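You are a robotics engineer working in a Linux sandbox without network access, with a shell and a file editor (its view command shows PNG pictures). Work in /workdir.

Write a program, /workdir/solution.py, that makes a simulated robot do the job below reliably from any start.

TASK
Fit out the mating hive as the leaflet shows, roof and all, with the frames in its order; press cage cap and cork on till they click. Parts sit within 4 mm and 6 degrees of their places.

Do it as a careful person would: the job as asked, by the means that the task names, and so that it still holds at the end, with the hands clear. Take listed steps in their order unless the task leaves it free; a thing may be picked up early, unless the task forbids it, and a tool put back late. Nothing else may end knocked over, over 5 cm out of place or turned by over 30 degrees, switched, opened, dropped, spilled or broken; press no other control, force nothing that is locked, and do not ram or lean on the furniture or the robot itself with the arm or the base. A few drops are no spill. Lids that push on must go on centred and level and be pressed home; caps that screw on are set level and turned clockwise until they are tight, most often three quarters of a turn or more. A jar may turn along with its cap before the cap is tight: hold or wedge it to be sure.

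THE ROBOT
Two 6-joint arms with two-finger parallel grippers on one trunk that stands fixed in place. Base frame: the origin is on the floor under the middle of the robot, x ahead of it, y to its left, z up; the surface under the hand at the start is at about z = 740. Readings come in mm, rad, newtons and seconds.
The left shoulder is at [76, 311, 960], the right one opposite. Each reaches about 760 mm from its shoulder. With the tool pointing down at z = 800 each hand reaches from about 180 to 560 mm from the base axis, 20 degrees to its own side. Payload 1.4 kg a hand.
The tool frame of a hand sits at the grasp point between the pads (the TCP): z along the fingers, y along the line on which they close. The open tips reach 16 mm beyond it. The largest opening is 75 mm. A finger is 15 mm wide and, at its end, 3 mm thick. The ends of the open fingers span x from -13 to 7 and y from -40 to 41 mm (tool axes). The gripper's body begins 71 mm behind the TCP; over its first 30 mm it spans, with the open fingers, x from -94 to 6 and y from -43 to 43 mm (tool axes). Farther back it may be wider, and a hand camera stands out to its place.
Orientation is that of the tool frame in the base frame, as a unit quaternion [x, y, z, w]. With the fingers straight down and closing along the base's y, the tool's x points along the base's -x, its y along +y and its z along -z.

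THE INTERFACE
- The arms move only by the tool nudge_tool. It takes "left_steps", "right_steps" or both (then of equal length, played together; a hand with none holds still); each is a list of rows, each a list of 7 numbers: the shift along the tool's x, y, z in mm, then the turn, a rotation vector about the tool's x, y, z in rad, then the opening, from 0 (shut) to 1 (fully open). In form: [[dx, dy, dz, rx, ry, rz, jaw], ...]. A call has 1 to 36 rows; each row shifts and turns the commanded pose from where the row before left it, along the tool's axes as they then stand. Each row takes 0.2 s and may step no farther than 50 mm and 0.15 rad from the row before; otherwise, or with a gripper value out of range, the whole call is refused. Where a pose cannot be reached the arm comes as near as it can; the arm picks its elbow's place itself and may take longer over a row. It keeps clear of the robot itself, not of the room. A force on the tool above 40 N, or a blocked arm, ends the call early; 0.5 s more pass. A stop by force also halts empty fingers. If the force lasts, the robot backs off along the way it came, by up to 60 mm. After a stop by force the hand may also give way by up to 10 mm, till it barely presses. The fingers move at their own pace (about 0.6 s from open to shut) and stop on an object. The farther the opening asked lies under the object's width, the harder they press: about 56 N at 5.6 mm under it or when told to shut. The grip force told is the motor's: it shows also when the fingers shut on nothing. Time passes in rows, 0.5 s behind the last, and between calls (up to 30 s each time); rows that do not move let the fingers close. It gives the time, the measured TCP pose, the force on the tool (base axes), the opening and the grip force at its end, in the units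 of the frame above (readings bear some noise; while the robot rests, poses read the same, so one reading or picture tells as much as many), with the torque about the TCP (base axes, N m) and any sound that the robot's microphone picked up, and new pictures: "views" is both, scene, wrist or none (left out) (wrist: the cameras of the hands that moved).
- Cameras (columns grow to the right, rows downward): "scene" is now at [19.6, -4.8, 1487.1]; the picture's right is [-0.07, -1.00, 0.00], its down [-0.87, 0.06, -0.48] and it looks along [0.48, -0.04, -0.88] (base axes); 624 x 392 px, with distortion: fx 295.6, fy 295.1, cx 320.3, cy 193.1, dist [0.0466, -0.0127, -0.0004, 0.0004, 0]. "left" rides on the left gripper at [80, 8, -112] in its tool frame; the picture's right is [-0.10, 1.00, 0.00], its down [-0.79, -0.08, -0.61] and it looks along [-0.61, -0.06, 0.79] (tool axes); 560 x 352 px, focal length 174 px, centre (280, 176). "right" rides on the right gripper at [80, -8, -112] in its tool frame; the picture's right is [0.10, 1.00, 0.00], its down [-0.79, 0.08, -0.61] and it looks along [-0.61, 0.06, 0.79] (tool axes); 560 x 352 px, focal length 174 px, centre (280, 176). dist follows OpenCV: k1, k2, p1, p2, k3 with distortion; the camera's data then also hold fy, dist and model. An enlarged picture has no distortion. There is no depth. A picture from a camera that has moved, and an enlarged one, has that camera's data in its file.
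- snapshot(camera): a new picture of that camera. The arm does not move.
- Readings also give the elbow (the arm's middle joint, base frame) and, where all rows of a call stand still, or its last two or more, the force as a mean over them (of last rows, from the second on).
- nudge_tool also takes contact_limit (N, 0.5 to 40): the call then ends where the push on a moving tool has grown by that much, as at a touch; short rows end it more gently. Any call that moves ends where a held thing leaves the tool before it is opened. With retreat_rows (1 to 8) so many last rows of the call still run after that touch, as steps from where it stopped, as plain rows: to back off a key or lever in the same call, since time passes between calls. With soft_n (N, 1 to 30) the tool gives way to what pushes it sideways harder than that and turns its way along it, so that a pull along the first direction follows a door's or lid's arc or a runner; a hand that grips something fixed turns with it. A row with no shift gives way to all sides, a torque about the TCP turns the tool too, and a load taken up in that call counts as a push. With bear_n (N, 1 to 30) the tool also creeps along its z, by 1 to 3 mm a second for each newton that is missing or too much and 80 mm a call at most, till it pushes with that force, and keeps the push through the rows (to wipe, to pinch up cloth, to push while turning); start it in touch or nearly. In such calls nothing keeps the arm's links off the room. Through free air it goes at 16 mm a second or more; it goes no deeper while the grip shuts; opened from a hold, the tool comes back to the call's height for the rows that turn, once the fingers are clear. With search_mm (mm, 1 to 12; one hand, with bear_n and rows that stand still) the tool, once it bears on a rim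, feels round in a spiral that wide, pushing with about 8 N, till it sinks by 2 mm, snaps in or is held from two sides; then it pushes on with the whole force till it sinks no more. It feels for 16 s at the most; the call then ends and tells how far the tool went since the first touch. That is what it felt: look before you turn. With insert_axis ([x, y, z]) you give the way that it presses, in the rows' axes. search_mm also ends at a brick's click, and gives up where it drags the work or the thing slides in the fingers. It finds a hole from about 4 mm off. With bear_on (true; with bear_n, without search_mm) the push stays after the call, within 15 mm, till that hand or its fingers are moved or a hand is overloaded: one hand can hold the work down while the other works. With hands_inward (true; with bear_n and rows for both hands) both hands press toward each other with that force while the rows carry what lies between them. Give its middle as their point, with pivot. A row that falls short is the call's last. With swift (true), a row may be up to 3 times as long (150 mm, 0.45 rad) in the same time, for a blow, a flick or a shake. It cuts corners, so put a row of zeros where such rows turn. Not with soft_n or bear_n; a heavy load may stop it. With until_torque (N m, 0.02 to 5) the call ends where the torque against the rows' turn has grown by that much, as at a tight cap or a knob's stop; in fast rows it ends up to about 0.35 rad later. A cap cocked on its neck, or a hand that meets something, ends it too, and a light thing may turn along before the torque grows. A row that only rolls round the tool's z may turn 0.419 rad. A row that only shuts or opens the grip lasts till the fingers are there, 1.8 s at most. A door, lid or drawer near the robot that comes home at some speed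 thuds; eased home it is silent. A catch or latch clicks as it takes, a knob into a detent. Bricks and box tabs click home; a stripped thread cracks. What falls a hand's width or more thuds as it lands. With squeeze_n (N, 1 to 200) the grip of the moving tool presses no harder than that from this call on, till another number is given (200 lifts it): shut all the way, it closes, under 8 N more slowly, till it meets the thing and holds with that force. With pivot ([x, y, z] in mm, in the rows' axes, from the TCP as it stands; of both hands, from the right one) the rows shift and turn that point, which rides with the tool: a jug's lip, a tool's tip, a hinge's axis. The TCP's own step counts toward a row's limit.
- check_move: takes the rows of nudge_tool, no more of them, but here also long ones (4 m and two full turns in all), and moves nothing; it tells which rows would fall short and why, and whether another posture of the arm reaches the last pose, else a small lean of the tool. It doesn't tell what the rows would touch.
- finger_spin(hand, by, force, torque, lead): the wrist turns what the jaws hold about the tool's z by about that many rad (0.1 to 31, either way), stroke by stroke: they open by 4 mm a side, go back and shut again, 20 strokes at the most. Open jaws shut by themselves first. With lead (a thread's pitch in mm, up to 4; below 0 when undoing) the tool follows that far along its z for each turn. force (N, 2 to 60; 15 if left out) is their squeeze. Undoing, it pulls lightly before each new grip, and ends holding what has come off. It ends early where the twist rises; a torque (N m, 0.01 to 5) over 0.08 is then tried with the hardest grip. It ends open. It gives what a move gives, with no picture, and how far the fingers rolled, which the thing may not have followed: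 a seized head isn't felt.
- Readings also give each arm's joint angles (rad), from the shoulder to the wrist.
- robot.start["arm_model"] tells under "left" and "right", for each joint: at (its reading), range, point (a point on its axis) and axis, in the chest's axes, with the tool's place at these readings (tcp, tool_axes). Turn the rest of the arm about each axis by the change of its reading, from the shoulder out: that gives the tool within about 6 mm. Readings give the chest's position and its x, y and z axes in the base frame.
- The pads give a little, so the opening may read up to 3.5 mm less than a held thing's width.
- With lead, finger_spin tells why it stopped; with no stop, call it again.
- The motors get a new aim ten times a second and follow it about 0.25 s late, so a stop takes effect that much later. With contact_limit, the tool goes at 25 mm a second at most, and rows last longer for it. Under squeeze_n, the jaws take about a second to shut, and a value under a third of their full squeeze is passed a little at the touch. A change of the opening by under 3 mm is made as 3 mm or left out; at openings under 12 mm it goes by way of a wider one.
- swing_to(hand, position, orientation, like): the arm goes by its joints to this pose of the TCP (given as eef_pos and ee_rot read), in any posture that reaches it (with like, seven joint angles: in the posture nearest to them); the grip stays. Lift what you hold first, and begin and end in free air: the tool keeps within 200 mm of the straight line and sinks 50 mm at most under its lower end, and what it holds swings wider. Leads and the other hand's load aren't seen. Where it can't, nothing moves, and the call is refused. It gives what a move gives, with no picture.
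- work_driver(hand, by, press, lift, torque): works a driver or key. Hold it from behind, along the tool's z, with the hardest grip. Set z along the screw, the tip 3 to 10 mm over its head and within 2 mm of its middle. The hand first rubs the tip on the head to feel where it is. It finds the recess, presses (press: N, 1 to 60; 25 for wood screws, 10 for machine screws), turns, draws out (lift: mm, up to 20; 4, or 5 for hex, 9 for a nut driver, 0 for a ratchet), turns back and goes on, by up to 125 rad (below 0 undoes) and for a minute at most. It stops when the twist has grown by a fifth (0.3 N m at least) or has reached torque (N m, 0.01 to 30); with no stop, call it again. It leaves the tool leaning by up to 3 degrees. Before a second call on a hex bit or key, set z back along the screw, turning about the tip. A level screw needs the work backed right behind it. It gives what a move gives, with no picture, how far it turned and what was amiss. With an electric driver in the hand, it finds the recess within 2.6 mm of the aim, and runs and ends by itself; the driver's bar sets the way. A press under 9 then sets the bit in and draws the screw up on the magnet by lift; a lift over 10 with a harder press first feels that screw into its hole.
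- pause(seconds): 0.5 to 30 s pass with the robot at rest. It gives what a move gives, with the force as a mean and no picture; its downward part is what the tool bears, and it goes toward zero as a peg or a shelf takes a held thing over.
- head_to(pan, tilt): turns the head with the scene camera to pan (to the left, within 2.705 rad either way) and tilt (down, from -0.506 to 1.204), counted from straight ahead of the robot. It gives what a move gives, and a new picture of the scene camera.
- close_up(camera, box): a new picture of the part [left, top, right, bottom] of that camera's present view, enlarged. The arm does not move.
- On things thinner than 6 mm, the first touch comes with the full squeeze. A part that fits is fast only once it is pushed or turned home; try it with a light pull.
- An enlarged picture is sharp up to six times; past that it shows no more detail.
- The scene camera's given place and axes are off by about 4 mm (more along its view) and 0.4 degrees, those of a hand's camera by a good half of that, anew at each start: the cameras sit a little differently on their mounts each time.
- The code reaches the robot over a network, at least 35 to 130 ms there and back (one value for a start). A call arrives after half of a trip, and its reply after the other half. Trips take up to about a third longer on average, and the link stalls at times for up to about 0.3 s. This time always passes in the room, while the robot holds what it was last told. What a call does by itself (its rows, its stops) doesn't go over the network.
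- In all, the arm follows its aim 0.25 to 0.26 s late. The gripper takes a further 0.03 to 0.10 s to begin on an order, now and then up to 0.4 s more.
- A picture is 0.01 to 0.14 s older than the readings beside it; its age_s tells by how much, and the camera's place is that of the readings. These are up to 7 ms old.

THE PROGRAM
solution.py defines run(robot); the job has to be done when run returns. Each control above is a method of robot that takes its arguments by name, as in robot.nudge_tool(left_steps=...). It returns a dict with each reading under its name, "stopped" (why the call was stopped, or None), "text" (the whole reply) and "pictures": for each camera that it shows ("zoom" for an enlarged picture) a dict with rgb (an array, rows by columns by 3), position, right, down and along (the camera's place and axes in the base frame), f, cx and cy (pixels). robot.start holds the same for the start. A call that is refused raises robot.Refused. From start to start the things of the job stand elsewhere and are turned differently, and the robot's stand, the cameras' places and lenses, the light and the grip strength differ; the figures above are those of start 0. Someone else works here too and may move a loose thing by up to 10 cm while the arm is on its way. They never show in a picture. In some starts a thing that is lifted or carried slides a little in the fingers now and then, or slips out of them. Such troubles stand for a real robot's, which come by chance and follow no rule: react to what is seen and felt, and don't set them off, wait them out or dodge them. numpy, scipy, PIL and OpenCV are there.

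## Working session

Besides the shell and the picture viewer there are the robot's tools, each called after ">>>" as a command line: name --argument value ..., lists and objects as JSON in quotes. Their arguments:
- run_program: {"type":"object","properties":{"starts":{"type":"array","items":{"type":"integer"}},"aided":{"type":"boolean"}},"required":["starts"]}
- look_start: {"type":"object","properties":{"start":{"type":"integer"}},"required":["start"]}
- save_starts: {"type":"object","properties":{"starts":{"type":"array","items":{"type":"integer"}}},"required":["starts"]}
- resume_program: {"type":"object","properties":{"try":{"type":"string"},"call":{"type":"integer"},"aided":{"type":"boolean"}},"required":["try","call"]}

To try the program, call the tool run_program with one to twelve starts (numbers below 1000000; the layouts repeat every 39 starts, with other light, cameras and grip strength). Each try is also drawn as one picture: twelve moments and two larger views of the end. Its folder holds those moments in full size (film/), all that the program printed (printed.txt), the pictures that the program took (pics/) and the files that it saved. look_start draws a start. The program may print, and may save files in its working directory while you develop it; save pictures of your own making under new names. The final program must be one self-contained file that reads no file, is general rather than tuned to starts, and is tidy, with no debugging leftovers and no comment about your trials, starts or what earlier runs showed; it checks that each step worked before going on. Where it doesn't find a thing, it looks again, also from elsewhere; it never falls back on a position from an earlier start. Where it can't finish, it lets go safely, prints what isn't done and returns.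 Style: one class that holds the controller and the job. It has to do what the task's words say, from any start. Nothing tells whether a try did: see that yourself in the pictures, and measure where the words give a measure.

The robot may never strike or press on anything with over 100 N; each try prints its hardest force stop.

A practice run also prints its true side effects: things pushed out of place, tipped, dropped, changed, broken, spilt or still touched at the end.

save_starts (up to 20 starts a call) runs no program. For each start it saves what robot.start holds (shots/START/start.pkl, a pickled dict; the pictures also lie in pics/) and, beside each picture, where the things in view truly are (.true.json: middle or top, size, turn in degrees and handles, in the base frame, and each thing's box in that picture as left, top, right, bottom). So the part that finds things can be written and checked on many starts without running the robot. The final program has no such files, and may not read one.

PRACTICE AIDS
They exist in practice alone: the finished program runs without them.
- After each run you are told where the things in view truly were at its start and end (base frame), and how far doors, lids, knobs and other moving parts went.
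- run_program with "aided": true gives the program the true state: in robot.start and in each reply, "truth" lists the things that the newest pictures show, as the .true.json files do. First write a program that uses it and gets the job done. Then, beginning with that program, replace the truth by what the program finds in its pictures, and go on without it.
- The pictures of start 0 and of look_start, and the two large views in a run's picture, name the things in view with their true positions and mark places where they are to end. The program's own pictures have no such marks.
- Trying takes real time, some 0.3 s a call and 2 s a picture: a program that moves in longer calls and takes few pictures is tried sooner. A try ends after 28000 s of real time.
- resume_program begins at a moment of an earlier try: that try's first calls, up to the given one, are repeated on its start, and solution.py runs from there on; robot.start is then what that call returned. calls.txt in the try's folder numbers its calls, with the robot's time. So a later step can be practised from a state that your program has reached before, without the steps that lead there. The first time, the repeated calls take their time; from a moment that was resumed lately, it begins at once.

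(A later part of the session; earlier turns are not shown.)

```bash
cd /workdir && wc -l src/* dev/*.py tools/*.py && cat src/10_geometry.py src/20_arm.py
```

```text
    93 src/10_geometry.py
    88 src/20_arm.py
   124 src/30_shapes.py
   228 src/40_fit.py
   155 src/50_find.py
   241 src/60_plan.py
    40 src/65_steps.py
   114 src/68_control.py
   114 src/70_robot.py
    59 src/72_look.py
    53 src/75_handle.py
    18 dev/exp1.py
    59 dev/exp_ctl.py
    21 dev/exp_probe.py
  1309 dev/hive.py
    53 dev/hooks.py
   113 dev/kin.py
    41 dev/parts.py
   108 dev/vis.py
    42 tools/bundle.py
    65 tools/data.py
    27 tools/fr.py
     8 tools/fr2.py
    35 tools/fr3.py
    12 tools/fr4.py
    37 tools/meas.py
    16 tools/mont.py
    15 tools/p1.py
    11 tools/p2.py
    16 tools/p3.py
    21 tools/pr.py
    11 tools/sum.py
    16 tools/sum2.py
    11 tools/t1.py
    15 tools/t2.py
    29 tools/t3.py
     9 tools/t4.py
    22 tools/t5.py
    26 tools/t6.py
    16 tools/t7.py
  3491 total
"""Fits out a mating hive with two arms.

Every part is known by its shape. The cameras find the shapes, a planner picks grasps and paths
that keep clear of them, and each step is checked in pictures before the next one begins.
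Lengths are in mm, angles in rad, poses are 4x4 matrices (often stacked).
"""
from functools import cache
from itertools import product
from types import SimpleNamespace as Record

import cv2
import numpy as np
from scipy.linalg import expm
from scipy.spatial import ConvexHull
from scipy.spatial.transform import Rotation

X, Y, Z = np.eye(3)
DEG = np.pi / 180
TABLE = 740.0


# ---------------------------------------------------------------- poses

def pose(place=(0, 0, 0), turn=(0, 0, 0)):
    """Pose from a position and a rotation vector."""
    place, turn = np.broadcast_arrays(np.asarray(place, float), np.asarray(turn, float))
    out = np.zeros(place.shape[:-1] + (4, 4))
    out[..., :3, :3] = Rotation.from_rotvec(turn.reshape(-1, 3).copy()).as_matrix().reshape(place.shape + (3,))
    out[..., :3, 3] = place
    out[..., 3, 3] = 1
    return out


def spin(axis, angle):
    return pose(turn=np.multiply.outer(angle, axis))


def frame_of(place, y_axis, z_axis):
    """Pose from its position and two of its axes."""
    z_axis = unit(z_axis)
    x_axis = unit(np.cross(y_axis, z_axis))
    out = pose(place)
    out[:3, :3] = np.c_[x_axis, np.cross(z_axis, x_axis), z_axis]
    return out


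def unit(vector):
    return vector / (np.linalg.norm(vector, axis=-1, keepdims=True) + 1e-12)


def inverse(at):
    return np.linalg.inv(at)


def carry(at, points):
    """Points given in a frame, as seen from outside it."""
    return np.asarray(points) @ np.swapaxes(at[..., :3, :3], -1, -2) + (
        at[..., None, :3, 3] if np.ndim(points) > 1 else at[..., :3, 3])


def turn_of(at):
    return Rotation.from_matrix(at[..., :3, :3]).as_rotvec()


def heading(at):
    return np.arctan2(at[..., 1, 0], at[..., 0, 0])


def wrap(angle):
    return (angle + np.pi) % (2 * np.pi) - np.pi


def between(start, end, share):
    """Poses part of the way from one pose to another."""
    share = np.asarray(share)[..., None]
    out = start @ pose(turn=share * turn_of(inverse(start) @ end))
    out[..., :3, 3] = start[:3, 3] + share * (end[:3, 3] - start[:3, 3])
    return out


def freedoms(at, spreads):
    """Twists (base axes, as columns) for shifts along and turns about a frame's axes, each of its spread."""
    axes = at[:3, :3]
    twists = np.block([[axes, np.cross(at[:3, 3], axes.T).T], [np.zeros((3, 3)), axes]]) * spreads
    return twists[:, np.asarray(spreads) > 0]


def motion(twist):
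    rate = np.zeros((4, 4))
    rate[:3, :3], rate[:3, 3] = np.cross(twist[3:], np.eye(3)).T, twist[:3]
    return expm(rate)


# ---------------------------------------------------------------- the arms

SIDE = {"left": 1, "right": -1}
OTHER = {"left": "right", "right": "left"}
UPPER_ARM, FOREARM, WRIST_LINK, ELBOW_CRANK = 264.0, 252.25, 74.0, 0.24
WRIST_TO_TCP = np.array([44, 0, 166.3])
JOINT_LOW = np.array([-2.5, -1.536, 0.035, -1.536, -1.536, -2.059])
JOINT_HIGH = np.array([2.5, 2.059, 3.054, 1.536, 1.536, 2.059])
FULL_OPENING = 75.0


def shoulder(hand):
    return np.array([60, 300 * SIDE[hand], 960.0])


def arm_points(hand, q):
    """Shoulder, elbow and the two wrist joints for joint angles (yaw, shoulder, elbow, pitch, lean, roll)."""
    upper = np.pi / 2 - q[..., 1]
    slopes = np.stack([0 * upper, upper, upper + ELBOW_CRANK - q[..., 2], upper - q[..., 2] - q[..., 3]], -1)
    lengths = np.array([20, UPPER_ARM, FOREARM, WRIST_LINK])
    out, up = np.cumsum(lengths * np.cos(slopes), -1), np.cumsum(lengths * np.sin(slopes), -1)
    return shoulder(hand) + np.stack([out * np.cos(q[..., :1]), out * np.sin(q[..., :1]), up], -1)


def forward(hand, q):
    """Tool pose for joint angles."""
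    at = (spin(Z, q[..., 0]) @ spin(Y, q[..., 1] + q[..., 2] + q[..., 3] - np.pi) @ spin(X, q[..., 4])
          @ spin(Y, np.pi) @ spin(Z, q[..., 5]))
    at[..., :3, 3] = arm_points(hand, q)[..., 3, :] + at[..., :3, :3] @ WRIST_TO_TCP
    return at


def solve(hand, at):
    """Joint angles for a tool pose, and the room (rad) they leave to the nearest limit; below 0 if out of reach."""
    axes = at[..., :3, :3]
    wrist = at[..., :3, 3] - axes @ WRIST_TO_TCP - shoulder(hand)
    yaw = np.arctan2(wrist[..., 1], wrist[..., 0])
    cos, sin = np.cos(yaw)[..., None], np.sin(yaw)[..., None]
    ahead, aside = cos * axes[..., 0, :] + sin * axes[..., 1, :], cos * axes[..., 1, :] - sin * axes[..., 0, :]
    slope = np.arctan2(axes[..., 2, 2], ahead[..., 2])
    out = np.hypot(wrist[..., 0], wrist[..., 1]) - 20 - WRIST_LINK * np.cos(slope)
    up = wrist[..., 2] - WRIST_LINK * np.sin(slope)
    stretch = (out ** 2 + up ** 2 - UPPER_ARM ** 2 - FOREARM ** 2) / (2 * UPPER_ARM * FOREARM)
    bend = np.arccos(stretch.clip(-1, 1))
    upper = np.arctan2(up, out) + np.arctan2(FOREARM * np.sin(bend), UPPER_ARM + FOREARM * np.cos(bend))
    q = np.stack([yaw, np.pi / 2 - upper, bend + ELBOW_CRANK, wrap(upper - bend - ELBOW_CRANK - slope),
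                  np.arcsin(aside[..., 2].clip(-1, 1)), np.arctan2(aside[..., 0], aside[..., 1])], -1)
    return q, np.minimum(np.minimum(q - JOINT_LOW, JOINT_HIGH - q).min(-1), 1.2 * (1 - stretch))


def joint_twists(hand, q):
    """The twist (base axes, as columns) that each joint gives the tool."""
    at, (base, elbow, pitch, wrist) = forward(hand, q), arm_points(hand, q)
    aside = np.array([-np.sin(q[0]), np.cos(q[0]), 0])
    axes = np.array([Z, aside, aside, aside, np.cross(aside, unit(pitch - wrist)), at[:3, 2]])
    return np.c_[np.cross([shoulder(hand), base, elbow, pitch, wrist, wrist], axes), axes].T


FINGER = [(x, z, radius) for z, radius, xs in (
    (14.5, 1.5, (4.5, 0, -4.5)), (7, 2, (4, -4, -13)), (-1, 2.7, (3.5, -5, -14, -22)), (-10, 4.2, (2, -9, -20, -30)),
    (-21, 6.8, (0, -13, -26, -39)), (-33, 9.5, (-3, -20, -37, -54)), (-48, 12, (-5, -24, -44, -64, -84))) for x in xs]
HAND = np.array([(x, side * radius, z, radius) for x, z, radius in FINGER for side in (1, -1)]
                + [(x, y, -69, 14) for x in (-6, -31, -57, -82) for y in (-30, 0, 30)]
                + [(-44, 0, z, 32) for z in (-100, -135, -166)] + [(x, 0, -117, 9) for x in (0, 20, 40, 60)]
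                + [(-82, 0, -92, 16), (81, 8, -116, 18)], float)
PARTING = np.outer(np.r_[[0.5, -0.5] * len(FINGER), np.zeros(len(HAND) - 2 * len(FINGER))], [0, 1, 0, 0])


def hand_balls(hand, opening):
    """Balls (x, y, z, radius; tool axes) that fill the fingers, the gripper's body and its camera."""
    return (HAND + np.multiply.outer(opening, PARTING)) * [1, SIDE[hand], 1, 1]


def arm_balls(hand, q):
    """Balls (base frame) that fill the links from the shoulder to the wrist."""
    points = arm_points(hand, q)
    along = [(0, 0.3, 42), (0, 0.55, 42), (0, 0.8, 42), (0, 1, 48), (1, 0.2, 45), (1, 0.4, 42), (1, 0.6, 40),
             (1, 0.8, 38), (1, 1, 42), (2, 0.6, 38)]
    link, share, radius = (np.array(column) for column in zip(*along))
    middle = points[..., link, :] + share[:, None] * (points[..., link + 1, :] - points[..., link, :])
    return np.concatenate([middle, np.broadcast_to(radius[:, None], middle.shape[:-1] + (1,))], -1)


def carry_balls(at, balls):
    middle = carry(at, balls[..., :3])
    return np.concatenate([middle, np.broadcast_to(balls[..., 3:], middle.shape[:-1] + (1,))], -1)
```

```bash
cd /workdir && cat src/30_shapes.py src/40_fit.py
```

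```text
# ---------------------------------------------------------------- shapes of the things
# A shape is a list of convex pieces. Its origin lies in the middle of its foot.

# Lightness and two hues of a face that looks up, counted from the table's; then how much each varies.
COLOURS = {
    "table": (0, 0, 0, 0.22, 0.035, 0.04), "yellow": (0.45, -0.18, 0.13, 0.33, 0.05, 0.09),
    "wood": (0.46, -0.075, -0.035, 0.2, 0.03, 0.035), "ply": (0.46, -0.14, -0.1, 0.22, 0.035, 0.04),
    "oak": (0.22, -0.03, 0.01, 0.25, 0.04, 0.05), "dark": (-0.45, 0.01, -0.1, 0.3, 0.07, 0.08),
    "comb": (-0.5, 0, 0.15, 0.4, 0.1, 0.12), "green": (0, -0.8, -0.25, 0.4, 0.2, 0.07),
    "white": (0.7, -0.28, -0.29, 0.33, 0.04, 0.05), "red": (-0.1, 0.75, -0.02, 0.25, 0.17, 0.12),
    "cork": (0.39, -0.07, -0.03, 0.15, 0.025, 0.03), "steel": (0.45, -0.26, -0.27, 0.42, 0.08, 0.09),
    "zinc": (0.32, -0.32, -0.33, 0.25, 0.04, 0.05), "paper": (0.7, -0.26, -0.26, 0.3, 0.04, 0.05),
    "lemon": (0.53, -0.15, 0.41, 0.15, 0.04, 0.1), "orange": (0.18, 0.45, 0.34, 0.15, 0.07, 0.1),
    "brown": (-0.39, 0.05, -0.05, 0.2, 0.05, 0.06)}
SIDE_SHADE = np.array([-0.45, 0.07, 0.09])
PAINT = {name: number for number, name in enumerate(COLOURS)}


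def piece(corners, colour):
    corners = np.array(corners, float)
    equations = ConvexHull(corners).equations
    planes = equations[np.unique(equations.round(4) + 0.0, axis=0, return_index=True)[1]]
    touches = np.abs(corners @ planes[:, :3].T + planes[:, 3]) < 0.01
    edges = [(corners[i], corners[j], *planes[touches[i] & touches[j], :3][:2])
             for i in range(len(corners)) for j in range(i) if (touches[i] & touches[j]).sum() > 1]
    low, high = corners.min(0), corners.max(0)
    return Record(corners=corners, planes=planes, edges=np.array(edges), paint=PAINT[colour],
                  middle=(low + high) / 2, half=(high - low) / 2, round=len(corners) > 8)


def block(xs, ys, zs, colour):
    return [piece(list(product(*[(-v, v) if np.isscalar(v) else v for v in (xs, ys)], zs)), colour)]


def pair(xs, ys, zs, colour, axis):
    """A block and its mirror image across an axis."""
    first = block(xs, ys, zs, colour)
    return first + [piece(first[0].corners * (1 - 2 * axis), colour)]


def drum(rings, colour):
    angles = np.arange(20) * 18 * DEG
    return [piece([(r * np.cos(a), r * np.sin(a), z) for z, r in rings for a in angles], colour)]


def sheet(xs, ys, zs, hole_xs, hole_ys, colour):
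    """A board with a square hole."""
    return (block((xs[0], hole_xs[0]), ys, zs, colour) + block((hole_xs[1], xs[1]), ys, zs, colour)
            + block(hole_xs, (ys[0], hole_ys[0]), zs, colour) + block(hole_xs, (hole_ys[1], ys[1]), zs, colour))


def comb_frame(label):
    return (block(9.5, 73, (84, 94), "wood") + block(9.5, 53, (0, 8), "wood") + block(7, 53, (8, 84), "comb")
            + pair(9.5, (53, 59), (0, 84), "wood", Y) + block(9, 34.5, (94, 94.1), label))


def shape(pieces):
    corners = np.concatenate([p.corners for p in pieces])
    low, high = corners.min(0), corners.max(0)
    return Record(pieces=pieces, edges=np.concatenate([p.edges for p in pieces]),
                  hull=corners[ConvexHull(corners).vertices], middle=(low + high) / 2, half=(high - low) / 2,
                  middles=np.array([p.middle for p in pieces]), halves=np.array([p.half for p in pieces]),
                  round=np.array([p.round for p in pieces]))


TEETH = [(x - 5.5, x + 5.5) for x in -97.7 + 35.1 * np.arange(5)] + [(101, 104.6)]
CAGE_SLOT, CORK_HOLE, PLY = (-27.0, -37.4), (75.6, 41.5), 4.7

SHAPES = {name: shape(pieces) for name, pieces in {
    "box": (block(119, 80, (16, 28), "yellow") + block(46, 80, (0, 6), "oak")
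            + pair((46, 119), 80, (0, 16), "yellow", X) + pair((104.6, 119), 80, (28, 135), "yellow", X)
            + pair(104.6, (74.5, 80), (121, 135), "yellow", Y) + block(104.6, (65.5, 80), (28, 121), "yellow")
            + block(104.6, (-80, -65.5), (39, 121), "yellow") + pair((30, 104.6), (-80, -65.5), (28, 39), "yellow", X)
            + pair((34, 48), (-89, -86.5), (19, 62.5), "oak", X) + pair((41.4, 48), (-86.5, -80), (19, 62.5), "oak", X)
            + [tooth for xs in TEETH for tooth in pair(xs, (65.8, 74.5), (121, 129), "steel", Y)]),
    "guard": block(40, (-4, 0), (0, 56), "steel") + block(4, (-26, -4), (38, 56), "steel"),
    "landing board": block(45, 39.5, (0, 9), "wood") + block(7, (-37, -23), (9, 26), "wood"),
    "foundation frame": comb_frame("lemon"),
    "brood frame": comb_frame("brown"),
    "honey frame": comb_frame("orange"),
    "feeder": (pair((19.5, 23), 58, (0, 94), "green", X) + pair(19.5, (54.5, 58), (0, 94), "green", Y)
               + pair(23, (58, 73), (84, 94), "green", Y) + block(19.5, 54.5, (0, 3), "green")),
    "float": block(17, 52, (0, 4), "oak") + drum([(4, 5.7), (84, 5.7)], "wood"),
    "crown board": (pair(119, (72.5, 80), (PLY, 30), "wood", Y) + pair((111.5, 119), 72.5, (PLY, 30), "wood", X)
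                    + block(111.5, 5.5, (PLY, 28), "wood")
                    + sheet((-119, 119), (-80, 0), (0, PLY), CAGE_SLOT[0] + np.array([-6.5, 6.5]),
                            CAGE_SLOT[1] + np.array([-17.8, 17.8]), "ply")
                    + sheet((-119, 119), (0, 80), (0, PLY), CORK_HOLE[0] + np.array([-12.5, 12.5]),
                            CORK_HOLE[1] + np.array([-12.5, 12.5]), "ply")),
    "cage": block(6, 17, (0, 56), "white") + block(9, 20, (56, 65), "white") + drum([(65, 5.7), (73, 5.7)], "white"),
    "cap": drum([(0, 9.5), (12, 9.5)], "red"),
    "cork": drum([(0, 12), (10, 12)], "cork") + drum([(10, 17.8), (24, 17.8)], "cork"),
    "roof": (block(129, 90, (0, 42), "yellow") + block(129.5, 90.5, (42, 45), "zinc")
             + block(59, 8.5, (45, 66), "wood")),
    "rack": (block(125, 74, (0, 6), "dark") + pair(125, (63, 74), (84, 94), "dark", Y)
             + pair((115, 125), (63, 74), (6, 84), "dark", X) + pair((115, 125), (-74, -63), (6, 84), "dark", X)),
    "parts block": block(50, 45, (0, 24), "dark"),
    "leaflet": block(210, 1, (0, 297), "paper"),
    "robot": (block((-200, 196), 416, (872, 888), "dark") + pair((-20, 140), (220, 380), (888, 1000), "dark", Y)
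              + block((-80, 70), 70, (888, 1600), "dark")),
}.items()}


SYMMETRY = {"box": 1, "guard": 1, "landing board": 1, "crown board": 1, "leaflet": 1, "cap": 24, "cork": 24}


def likenesses(kind):
    """The turns about its own upright axis that leave a thing as it was."""
    count = SYMMETRY.get(kind, 2)
    return spin(Z, np.arange(count) * 2 * np.pi / count)


def resting(kind, turn, height=TABLE):
    """A thing turned in a way and set down on a level."""
    at = pose(turn=np.array(turn) * DEG)
    at[:3, 3] = -carry(at, SHAPES[kind].middle) * [1, 1, 0]
    at[2, 3] = height - carry(at, SHAPES[kind].hull)[:, 2].min()
    return at


def body(kind, at, name=None):
    return Record(kind=kind, name=name or kind, shape=SHAPES[kind], at=at)


# ---------------------------------------------------------------- fitting shapes to pictures

TONES = np.array([[0.33, 0.45, 0.22], [1.0, -1.0, 0.0], [0.25, 0.35, -0.6]])  # from the logs of red, green, blue
TABLE_TONE = np.array([4.55, 0.32, 0.34])
PAINT_TONES, PAINT_SPREADS = np.split(np.array(list(COLOURS.values())), 2, axis=1)


def tones(colours):
    return np.log(colours.clip(0) + 8) @ TONES.T


def tone_of(paint, normal):
    return PAINT_TONES[paint] + (1 - normal[..., 2:].clip(0)) * SIDE_SHADE


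def camera_pose(picture):
    return frame_of(picture["position"], np.array(picture["down"]), np.array(picture["along"]))


def view_of(picture, at, blind=()):
    """A picture from a camera pose; blind lists the balls that hide parts of it."""
    blind = np.reshape(blind, (-1, 4))
    return Record(at=at, f=picture["f"], centre=np.array([picture["cx"], picture["cy"]]) - 0.5,
                  size=np.array(picture["rgb"].shape[1::-1]), table=TABLE_TONE,
                  blind=blind[np.linalg.norm(blind[:, :3] - at[:3, 3], axis=1) > 65],
                  image=cv2.GaussianBlur(picture["rgb"].astype(np.float32), (0, 0), 0.7))


def balance(view, usual):
    """The table's tone in a view: the commonest one near the usual one."""
    spots = np.array(list(product(np.arange(260, 860, 12), np.arange(-560, 560, 12), [TABLE])))
    seen = tones(sample(view.image, project(view, spots[in_sight(view, spots)])[0]))
    tone = usual
    for _ in range(8):
        weights = np.exp(-0.5 * (((seen - tone) / [0.25, 0.035, 0.035]) ** 2).sum(1))
        tone = (weights @ seen + 40 * usual) / (weights.sum() + 40)
    return tone


def project(view, points):
    """Pixels and depths of points."""
    local = carry(inverse(view.at), points)
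    return view.centre + view.f * local[..., :2] / local[..., 2:].clip(1), local[..., 2]


def sample(image, pixels):
    flat = pixels.reshape(-1, 2).astype(np.float32)
    rows = np.pad(flat, ((0, 1024 - len(flat) % 1024), (0, 0))).reshape(-1, 1024, 2)
    values = cv2.remap(image, rows, None, cv2.INTER_LINEAR, borderMode=cv2.BORDER_REPLICATE)
    return values.reshape(-1, *image.shape[2:])[:len(flat)].reshape(pixels.shape[:-1] + image.shape[2:])


def cast(eye, rays, bodies):
    """What unit rays from an eye meet first: distance, number of the body (-1 for none), paint and normal."""
    count = len(rays)
    far, who, paint, normal = np.full(count, 1e5), np.full(count, -1), np.zeros(count, int), np.tile(Z, (count, 1))
    for number, thing in enumerate(bodies):
        origin, local = carry(inverse(thing.at), eye), rays @ thing.at[:3, :3]
        offsets = thing.shape.middles - origin
        beyond = (offsets ** 2).sum(1) - (thing.shape.halves ** 2).sum(1)
        close = (offsets @ local.T > np.sqrt(beyond.clip(0))[:, None]) | (beyond < 0)[:, None]
        for index in np.flatnonzero(close.any(1)):
            part, which = thing.shape.pieces[index], np.flatnonzero(close[index])
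            slope = local[which] @ part.planes[:, :3].T + 1e-12
            cuts = -(part.planes[:, :3] @ origin + part.planes[:, 3]) / slope
            entries = np.where(slope < 0, cuts, -1e9)
            entry = entries.max(1)
            hit = (entry > 1) & (entry < np.minimum(np.where(slope < 0, 1e9, cuts).min(1), far[which]))
            which = which[hit]
            far[which], who[which], paint[which] = entry[hit], number, part.paint
            normal[which] = part.planes[entries[hit].argmax(1), :3] @ thing.at[:3, :3].T
    return far, who, paint, normal


def in_sight(view, points, border=4):
    """Whether points lie in the picture and behind none of its blind balls."""
    pixels, depth = project(view, points)
    offsets, middles = points - view.at[:3, 3], view.blind[:, :3] - view.at[:3, 3]
    along = unit(offsets) @ middles.T
    hidden = (((middles ** 2).sum(1) - along ** 2 < view.blind[:, 3] ** 2) & (along > 0)
              & (along < np.linalg.norm(offsets, axis=-1, keepdims=True) + view.blind[:, 3]))
    return (depth > 25) & ((pixels > border) & (pixels < view.size - border)).all(-1) & ~hidden.any(-1)


def outline(view, bodies, wanted, points_each=220):
    """Points on those edges of the wanted bodies that should show, with what lies to both sides of each."""
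    eye, points, tangents, owners = view.at[:3, 3], [], [], []
    for number, thing in enumerate(bodies):
        if not any(thing is other for other in wanted):
            continue
        edges = thing.shape.edges
        facing = np.einsum("ek,efk->ef", carry(inverse(thing.at), eye) - edges[:, 0], edges[:, 2:]) > 0
        sharp = (edges[:, 2] * edges[:, 3]).sum(1) < 0.7
        ends = carry(thing.at, edges[(facing.sum(1) == 1) | (facing.all(1) & sharp), :2])
        lengths = np.linalg.norm(np.diff(project(view, ends)[0], axis=1)[:, 0], axis=1).clip(0, 900)
        step = np.clip(lengths.sum() / points_each / 2, 2.5, 14)
        marks, bounds = np.arange(step / 2, lengths.sum(), step), np.cumsum(lengths)
        edge = np.searchsorted(bounds, marks)
        tangent = ends[edge, 1] - ends[edge, 0]
        points.append(ends[edge, 1] - tangent * ((bounds[edge] - marks) / lengths[edge])[:, None])
        tangents.append(tangent)
        owners.append(np.full(len(edge), number))
    keep = in_sight(view, np.concatenate(points))
    points, tangents, owners = (np.concatenate(rows)[keep] for rows in (points, tangents, owners))
    across = unit(np.cross(points - eye, tangents))
    rays = unit(np.r_[points - 0.06 * across, points + 0.06 * across] - eye)
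    far, who, paint, normal = (v.reshape(2, len(points), *v.shape[1:]) for v in cast(eye, rays, bodies))
    keep = ((np.abs(far.min(0) - np.linalg.norm(points - eye, axis=1)) < 1) & (who == owners).any(0)
            & (((normal[0] * normal[1]).sum(1) < 0.85) | (paint[0] != paint[1]) | (np.abs(far[0] - far[1]) > 2)))
    points, across = points[keep], across[keep]
    pixels, depth = project(view, points)
    flat = across @ view.at[:3, :2]
    push = across * (view.f / depth / np.linalg.norm(flat, axis=1))[:, None]
    return Record(points=points, tangents=unit(tangents[keep]), owner=owners[keep], pixels=pixels, across=unit(flat), scale=view.f / depth,
                  slopes=np.c_[push, np.cross(points, push)], paint=paint[:, keep], normal=normal[:, keep])


def edge_weight(marks, before, after, strength):
    """How much a step in tone looks like the edge that the outline expects there."""
    wanted, spreads = tone_of(marks.paint, marks.normal)[:, :, None], PAINT_SPREADS[marks.paint][:, :, None]
    step, seen = wanted[1] - wanted[0], (after - before) * [1, 3, 3]
    misfit = np.log1p((((np.array([before, after]) - wanted) / (spreads + 0.15 * np.abs(step))) ** 2).mean(-1)).sum(0)
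    step = step * [1, 3, 3]
    alike = (seen * step).sum(-1) / (np.linalg.norm(seen, axis=-1) + 0.03) / (np.linalg.norm(step, axis=-1) + 0.15)
    return 1 / (1 + np.exp(4.1 - 8 * strength / (strength + 0.1) + 0.8 * misfit - 1.3 * alike))


def crossings(view, marks, reach):
    """For each outline point the likeliest edges across it within reach: offsets (px) and weights."""
    offsets = np.arange(-reach - 4, reach + 5)
    line = marks.pixels[:, None] + offsets[:, None] * marks.across[:, None]
    aside = marks.across[:, None, ::-1] * [-1.5, 1.5]
    colour = sum(sample(view.image, line + k * aside) for k in (-1, 0, 1)) / 3
    rise = (colour[:, 2:] - colour[:, :-2]) / (cv2.blur(colour, (5, 1))[:, 1:-1] + 8)
    strength = np.linalg.norm(rise @ TONES.T * [1, 1.5, 1.5], axis=2)
    left, middle, right = strength[:, 2:-4], strength[:, 3:-3], strength[:, 4:-2]
    tone = tones(colour) - view.table
    weight = edge_weight(marks, tone[:, 2:-6], tone[:, 6:-2], middle) * ((middle >= left) & (middle > right))
    best = np.argsort(-weight, axis=1)[:, :3 + reach // 10]
    places = offsets[4:-4] + (0.5 * (left - right) / np.minimum(left - 2 * middle + right, -1e-6)).clip(-1, 1)
    return np.take_along_axis(places, best, 1), np.take_along_axis(weight, best, 1)


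def agree(slopes, places, weights, blur, worth, start, guesses):
    """Refines guesses for the unknowns till the outline lies on edges; gives the best and its covariance."""
    def pull(values, width):
        return weights * np.exp(-0.5 * ((places - (values @ slopes.T)[..., None]) / width[:, None]) ** 2)

    def merit(values, width):
        return np.log(0.1 + pull(values, width).sum(-1)) @ worth - 0.5 * ((start + values) ** 2).sum(-1)

    spread = np.sqrt(np.mean(((guesses - guesses[0]) @ slopes.T) ** 2))
    wide = np.clip(spread / 4, 2, 7)
    values = guesses[np.argsort(-merit(guesses, np.hypot(blur, wide)))[:12]]
    values[-1] = guesses[0]
    for extra in wide * np.array([1, 0.85, 0.7, 0.55, 0.4, 0.3, 0.2, 0.1, 0, 0, 0]):
        width = np.hypot(blur, extra)
        pulls = pull(values, width)
        share = worth / width ** 2 / (0.1 + pulls.sum(-1))
        stiffness = (slopes.T * (share * pulls.sum(-1))[:, None]) @ slopes + np.eye(len(start))
        values = np.linalg.solve(stiffness, (share * (pulls * places).sum(-1) @ slopes - start)[..., None])[..., 0]
    best = merit(values, blur).argmax()
    return values[best], np.linalg.inv(stiffness[best]), pull(values[best], 1.5 * blur).max(-1)


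def fit(views, bodies, wanted, play, rounds=3):
    """Moves bodies and cameras till the wanted bodies' outlines lie on the edges in the views.

    play lists what may move together, and by which twists (one standard deviation each).
    Gives the amounts of these twists, their covariance, and for each wanted body's name how well it
    is borne out (0 to 1) and by how many points.
    """
    count = sum(twists.shape[1] for _, twists in play)
    movers, column = {}, 0
    for members, twists in play:
        for member in members:
            moves = movers.setdefault(id(member), (member, member.at, np.zeros((6, count))))[2]
            moves[:, column:column + twists.shape[1]] = twists
        column += twists.shape[1]

    def moves_of(member):
        return movers[id(member)][2] if id(member) in movers else np.zeros((6, count))

    body_moves = np.array([moves_of(thing) for thing in bodies])
    amounts, covariance, dice = np.zeros(count), np.eye(count), np.random.default_rng(0)
    owners = support = np.zeros(0)
    for stage in range(rounds):
        rows = []
        for view in views:
            marks = outline(view, bodies, wanted, 220 if stage else 110)
            if len(marks.points):
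                slopes = np.einsum("nt,ntk->nk", marks.slopes, body_moves[marks.owner] - moves_of(view))
                spread = np.percentile(np.linalg.norm(slopes, axis=1), 90)
                rows.append((view, marks, slopes, np.clip(2.2 * spread / 4 ** stage, 6, 70)))
        if not rows:
            break
        reach = int(max(row[3] for row in rows))
        places, weights = (np.concatenate(column) for column in zip(*[crossings(v, m, reach) for v, m, _, _ in rows]))
        slopes, owners = np.concatenate([row[2] for row in rows]), np.concatenate([row[1].owner for row in rows])
        blur = np.hypot(0.7, 0.4 * np.concatenate([row[1].scale for row in rows]))
        guesses = dice.normal(size=((700, 60, 12)[min(stage, 2)], count)) / 4 ** stage
        guesses[0] = 0
        step, covariance, support = agree(slopes.astype(np.float32), places.astype(np.float32), weights, blur,
                                          np.full(len(blur), 0.25), amounts, guesses.astype(np.float32))
        amounts = amounts + step
        for member, start, moves in movers.values():
            member.at = motion(moves @ amounts) @ start
    borne = {thing.name: (support[owners == n].sum() / max((owners == n).sum(), 1), int((owners == n).sum()))
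             for n, thing in enumerate(bodies) if any(thing is other for other in wanted)}
    return Record(amounts=amounts, covariance=covariance, borne=borne)


def stitch(pictures):
    """One picture from enlarged parts of the same view."""
    f = np.mean([p["f"] for p in pictures])
    low = np.min([-f / p["f"] * np.array([p["cx"], p["cy"]]) for p in pictures], axis=0)
    high = np.max([f / p["f"] * (np.array(p["rgb"].shape[1::-1]) - [p["cx"], p["cy"]]) for p in pictures], axis=0)
    size = tuple(int(v) for v in high - low)
    total, weights = np.zeros((*size[::-1], 3), np.float32), np.full((*size[::-1], 1), 1e-9, np.float32)
    for p in pictures:
        k = f / p["f"]
        warp = np.array([[k, 0, k * (0.5 - p["cx"]) - low[0] - 0.5], [0, k, k * (0.5 - p["cy"]) - low[1] - 0.5]])
        weight = cv2.warpAffine(np.ones(p["rgb"].shape[:2], np.float32), warp, size, borderValue=1e-6)[..., None]
        total += weight * cv2.warpAffine(p["rgb"], warp, size, flags=cv2.INTER_CUBIC, borderMode=cv2.BORDER_REPLICATE)
        weights += weight
    return {**pictures[0], "rgb": total / weights, "f": f, "cx": -low[0], "cy": -low[1]}
```

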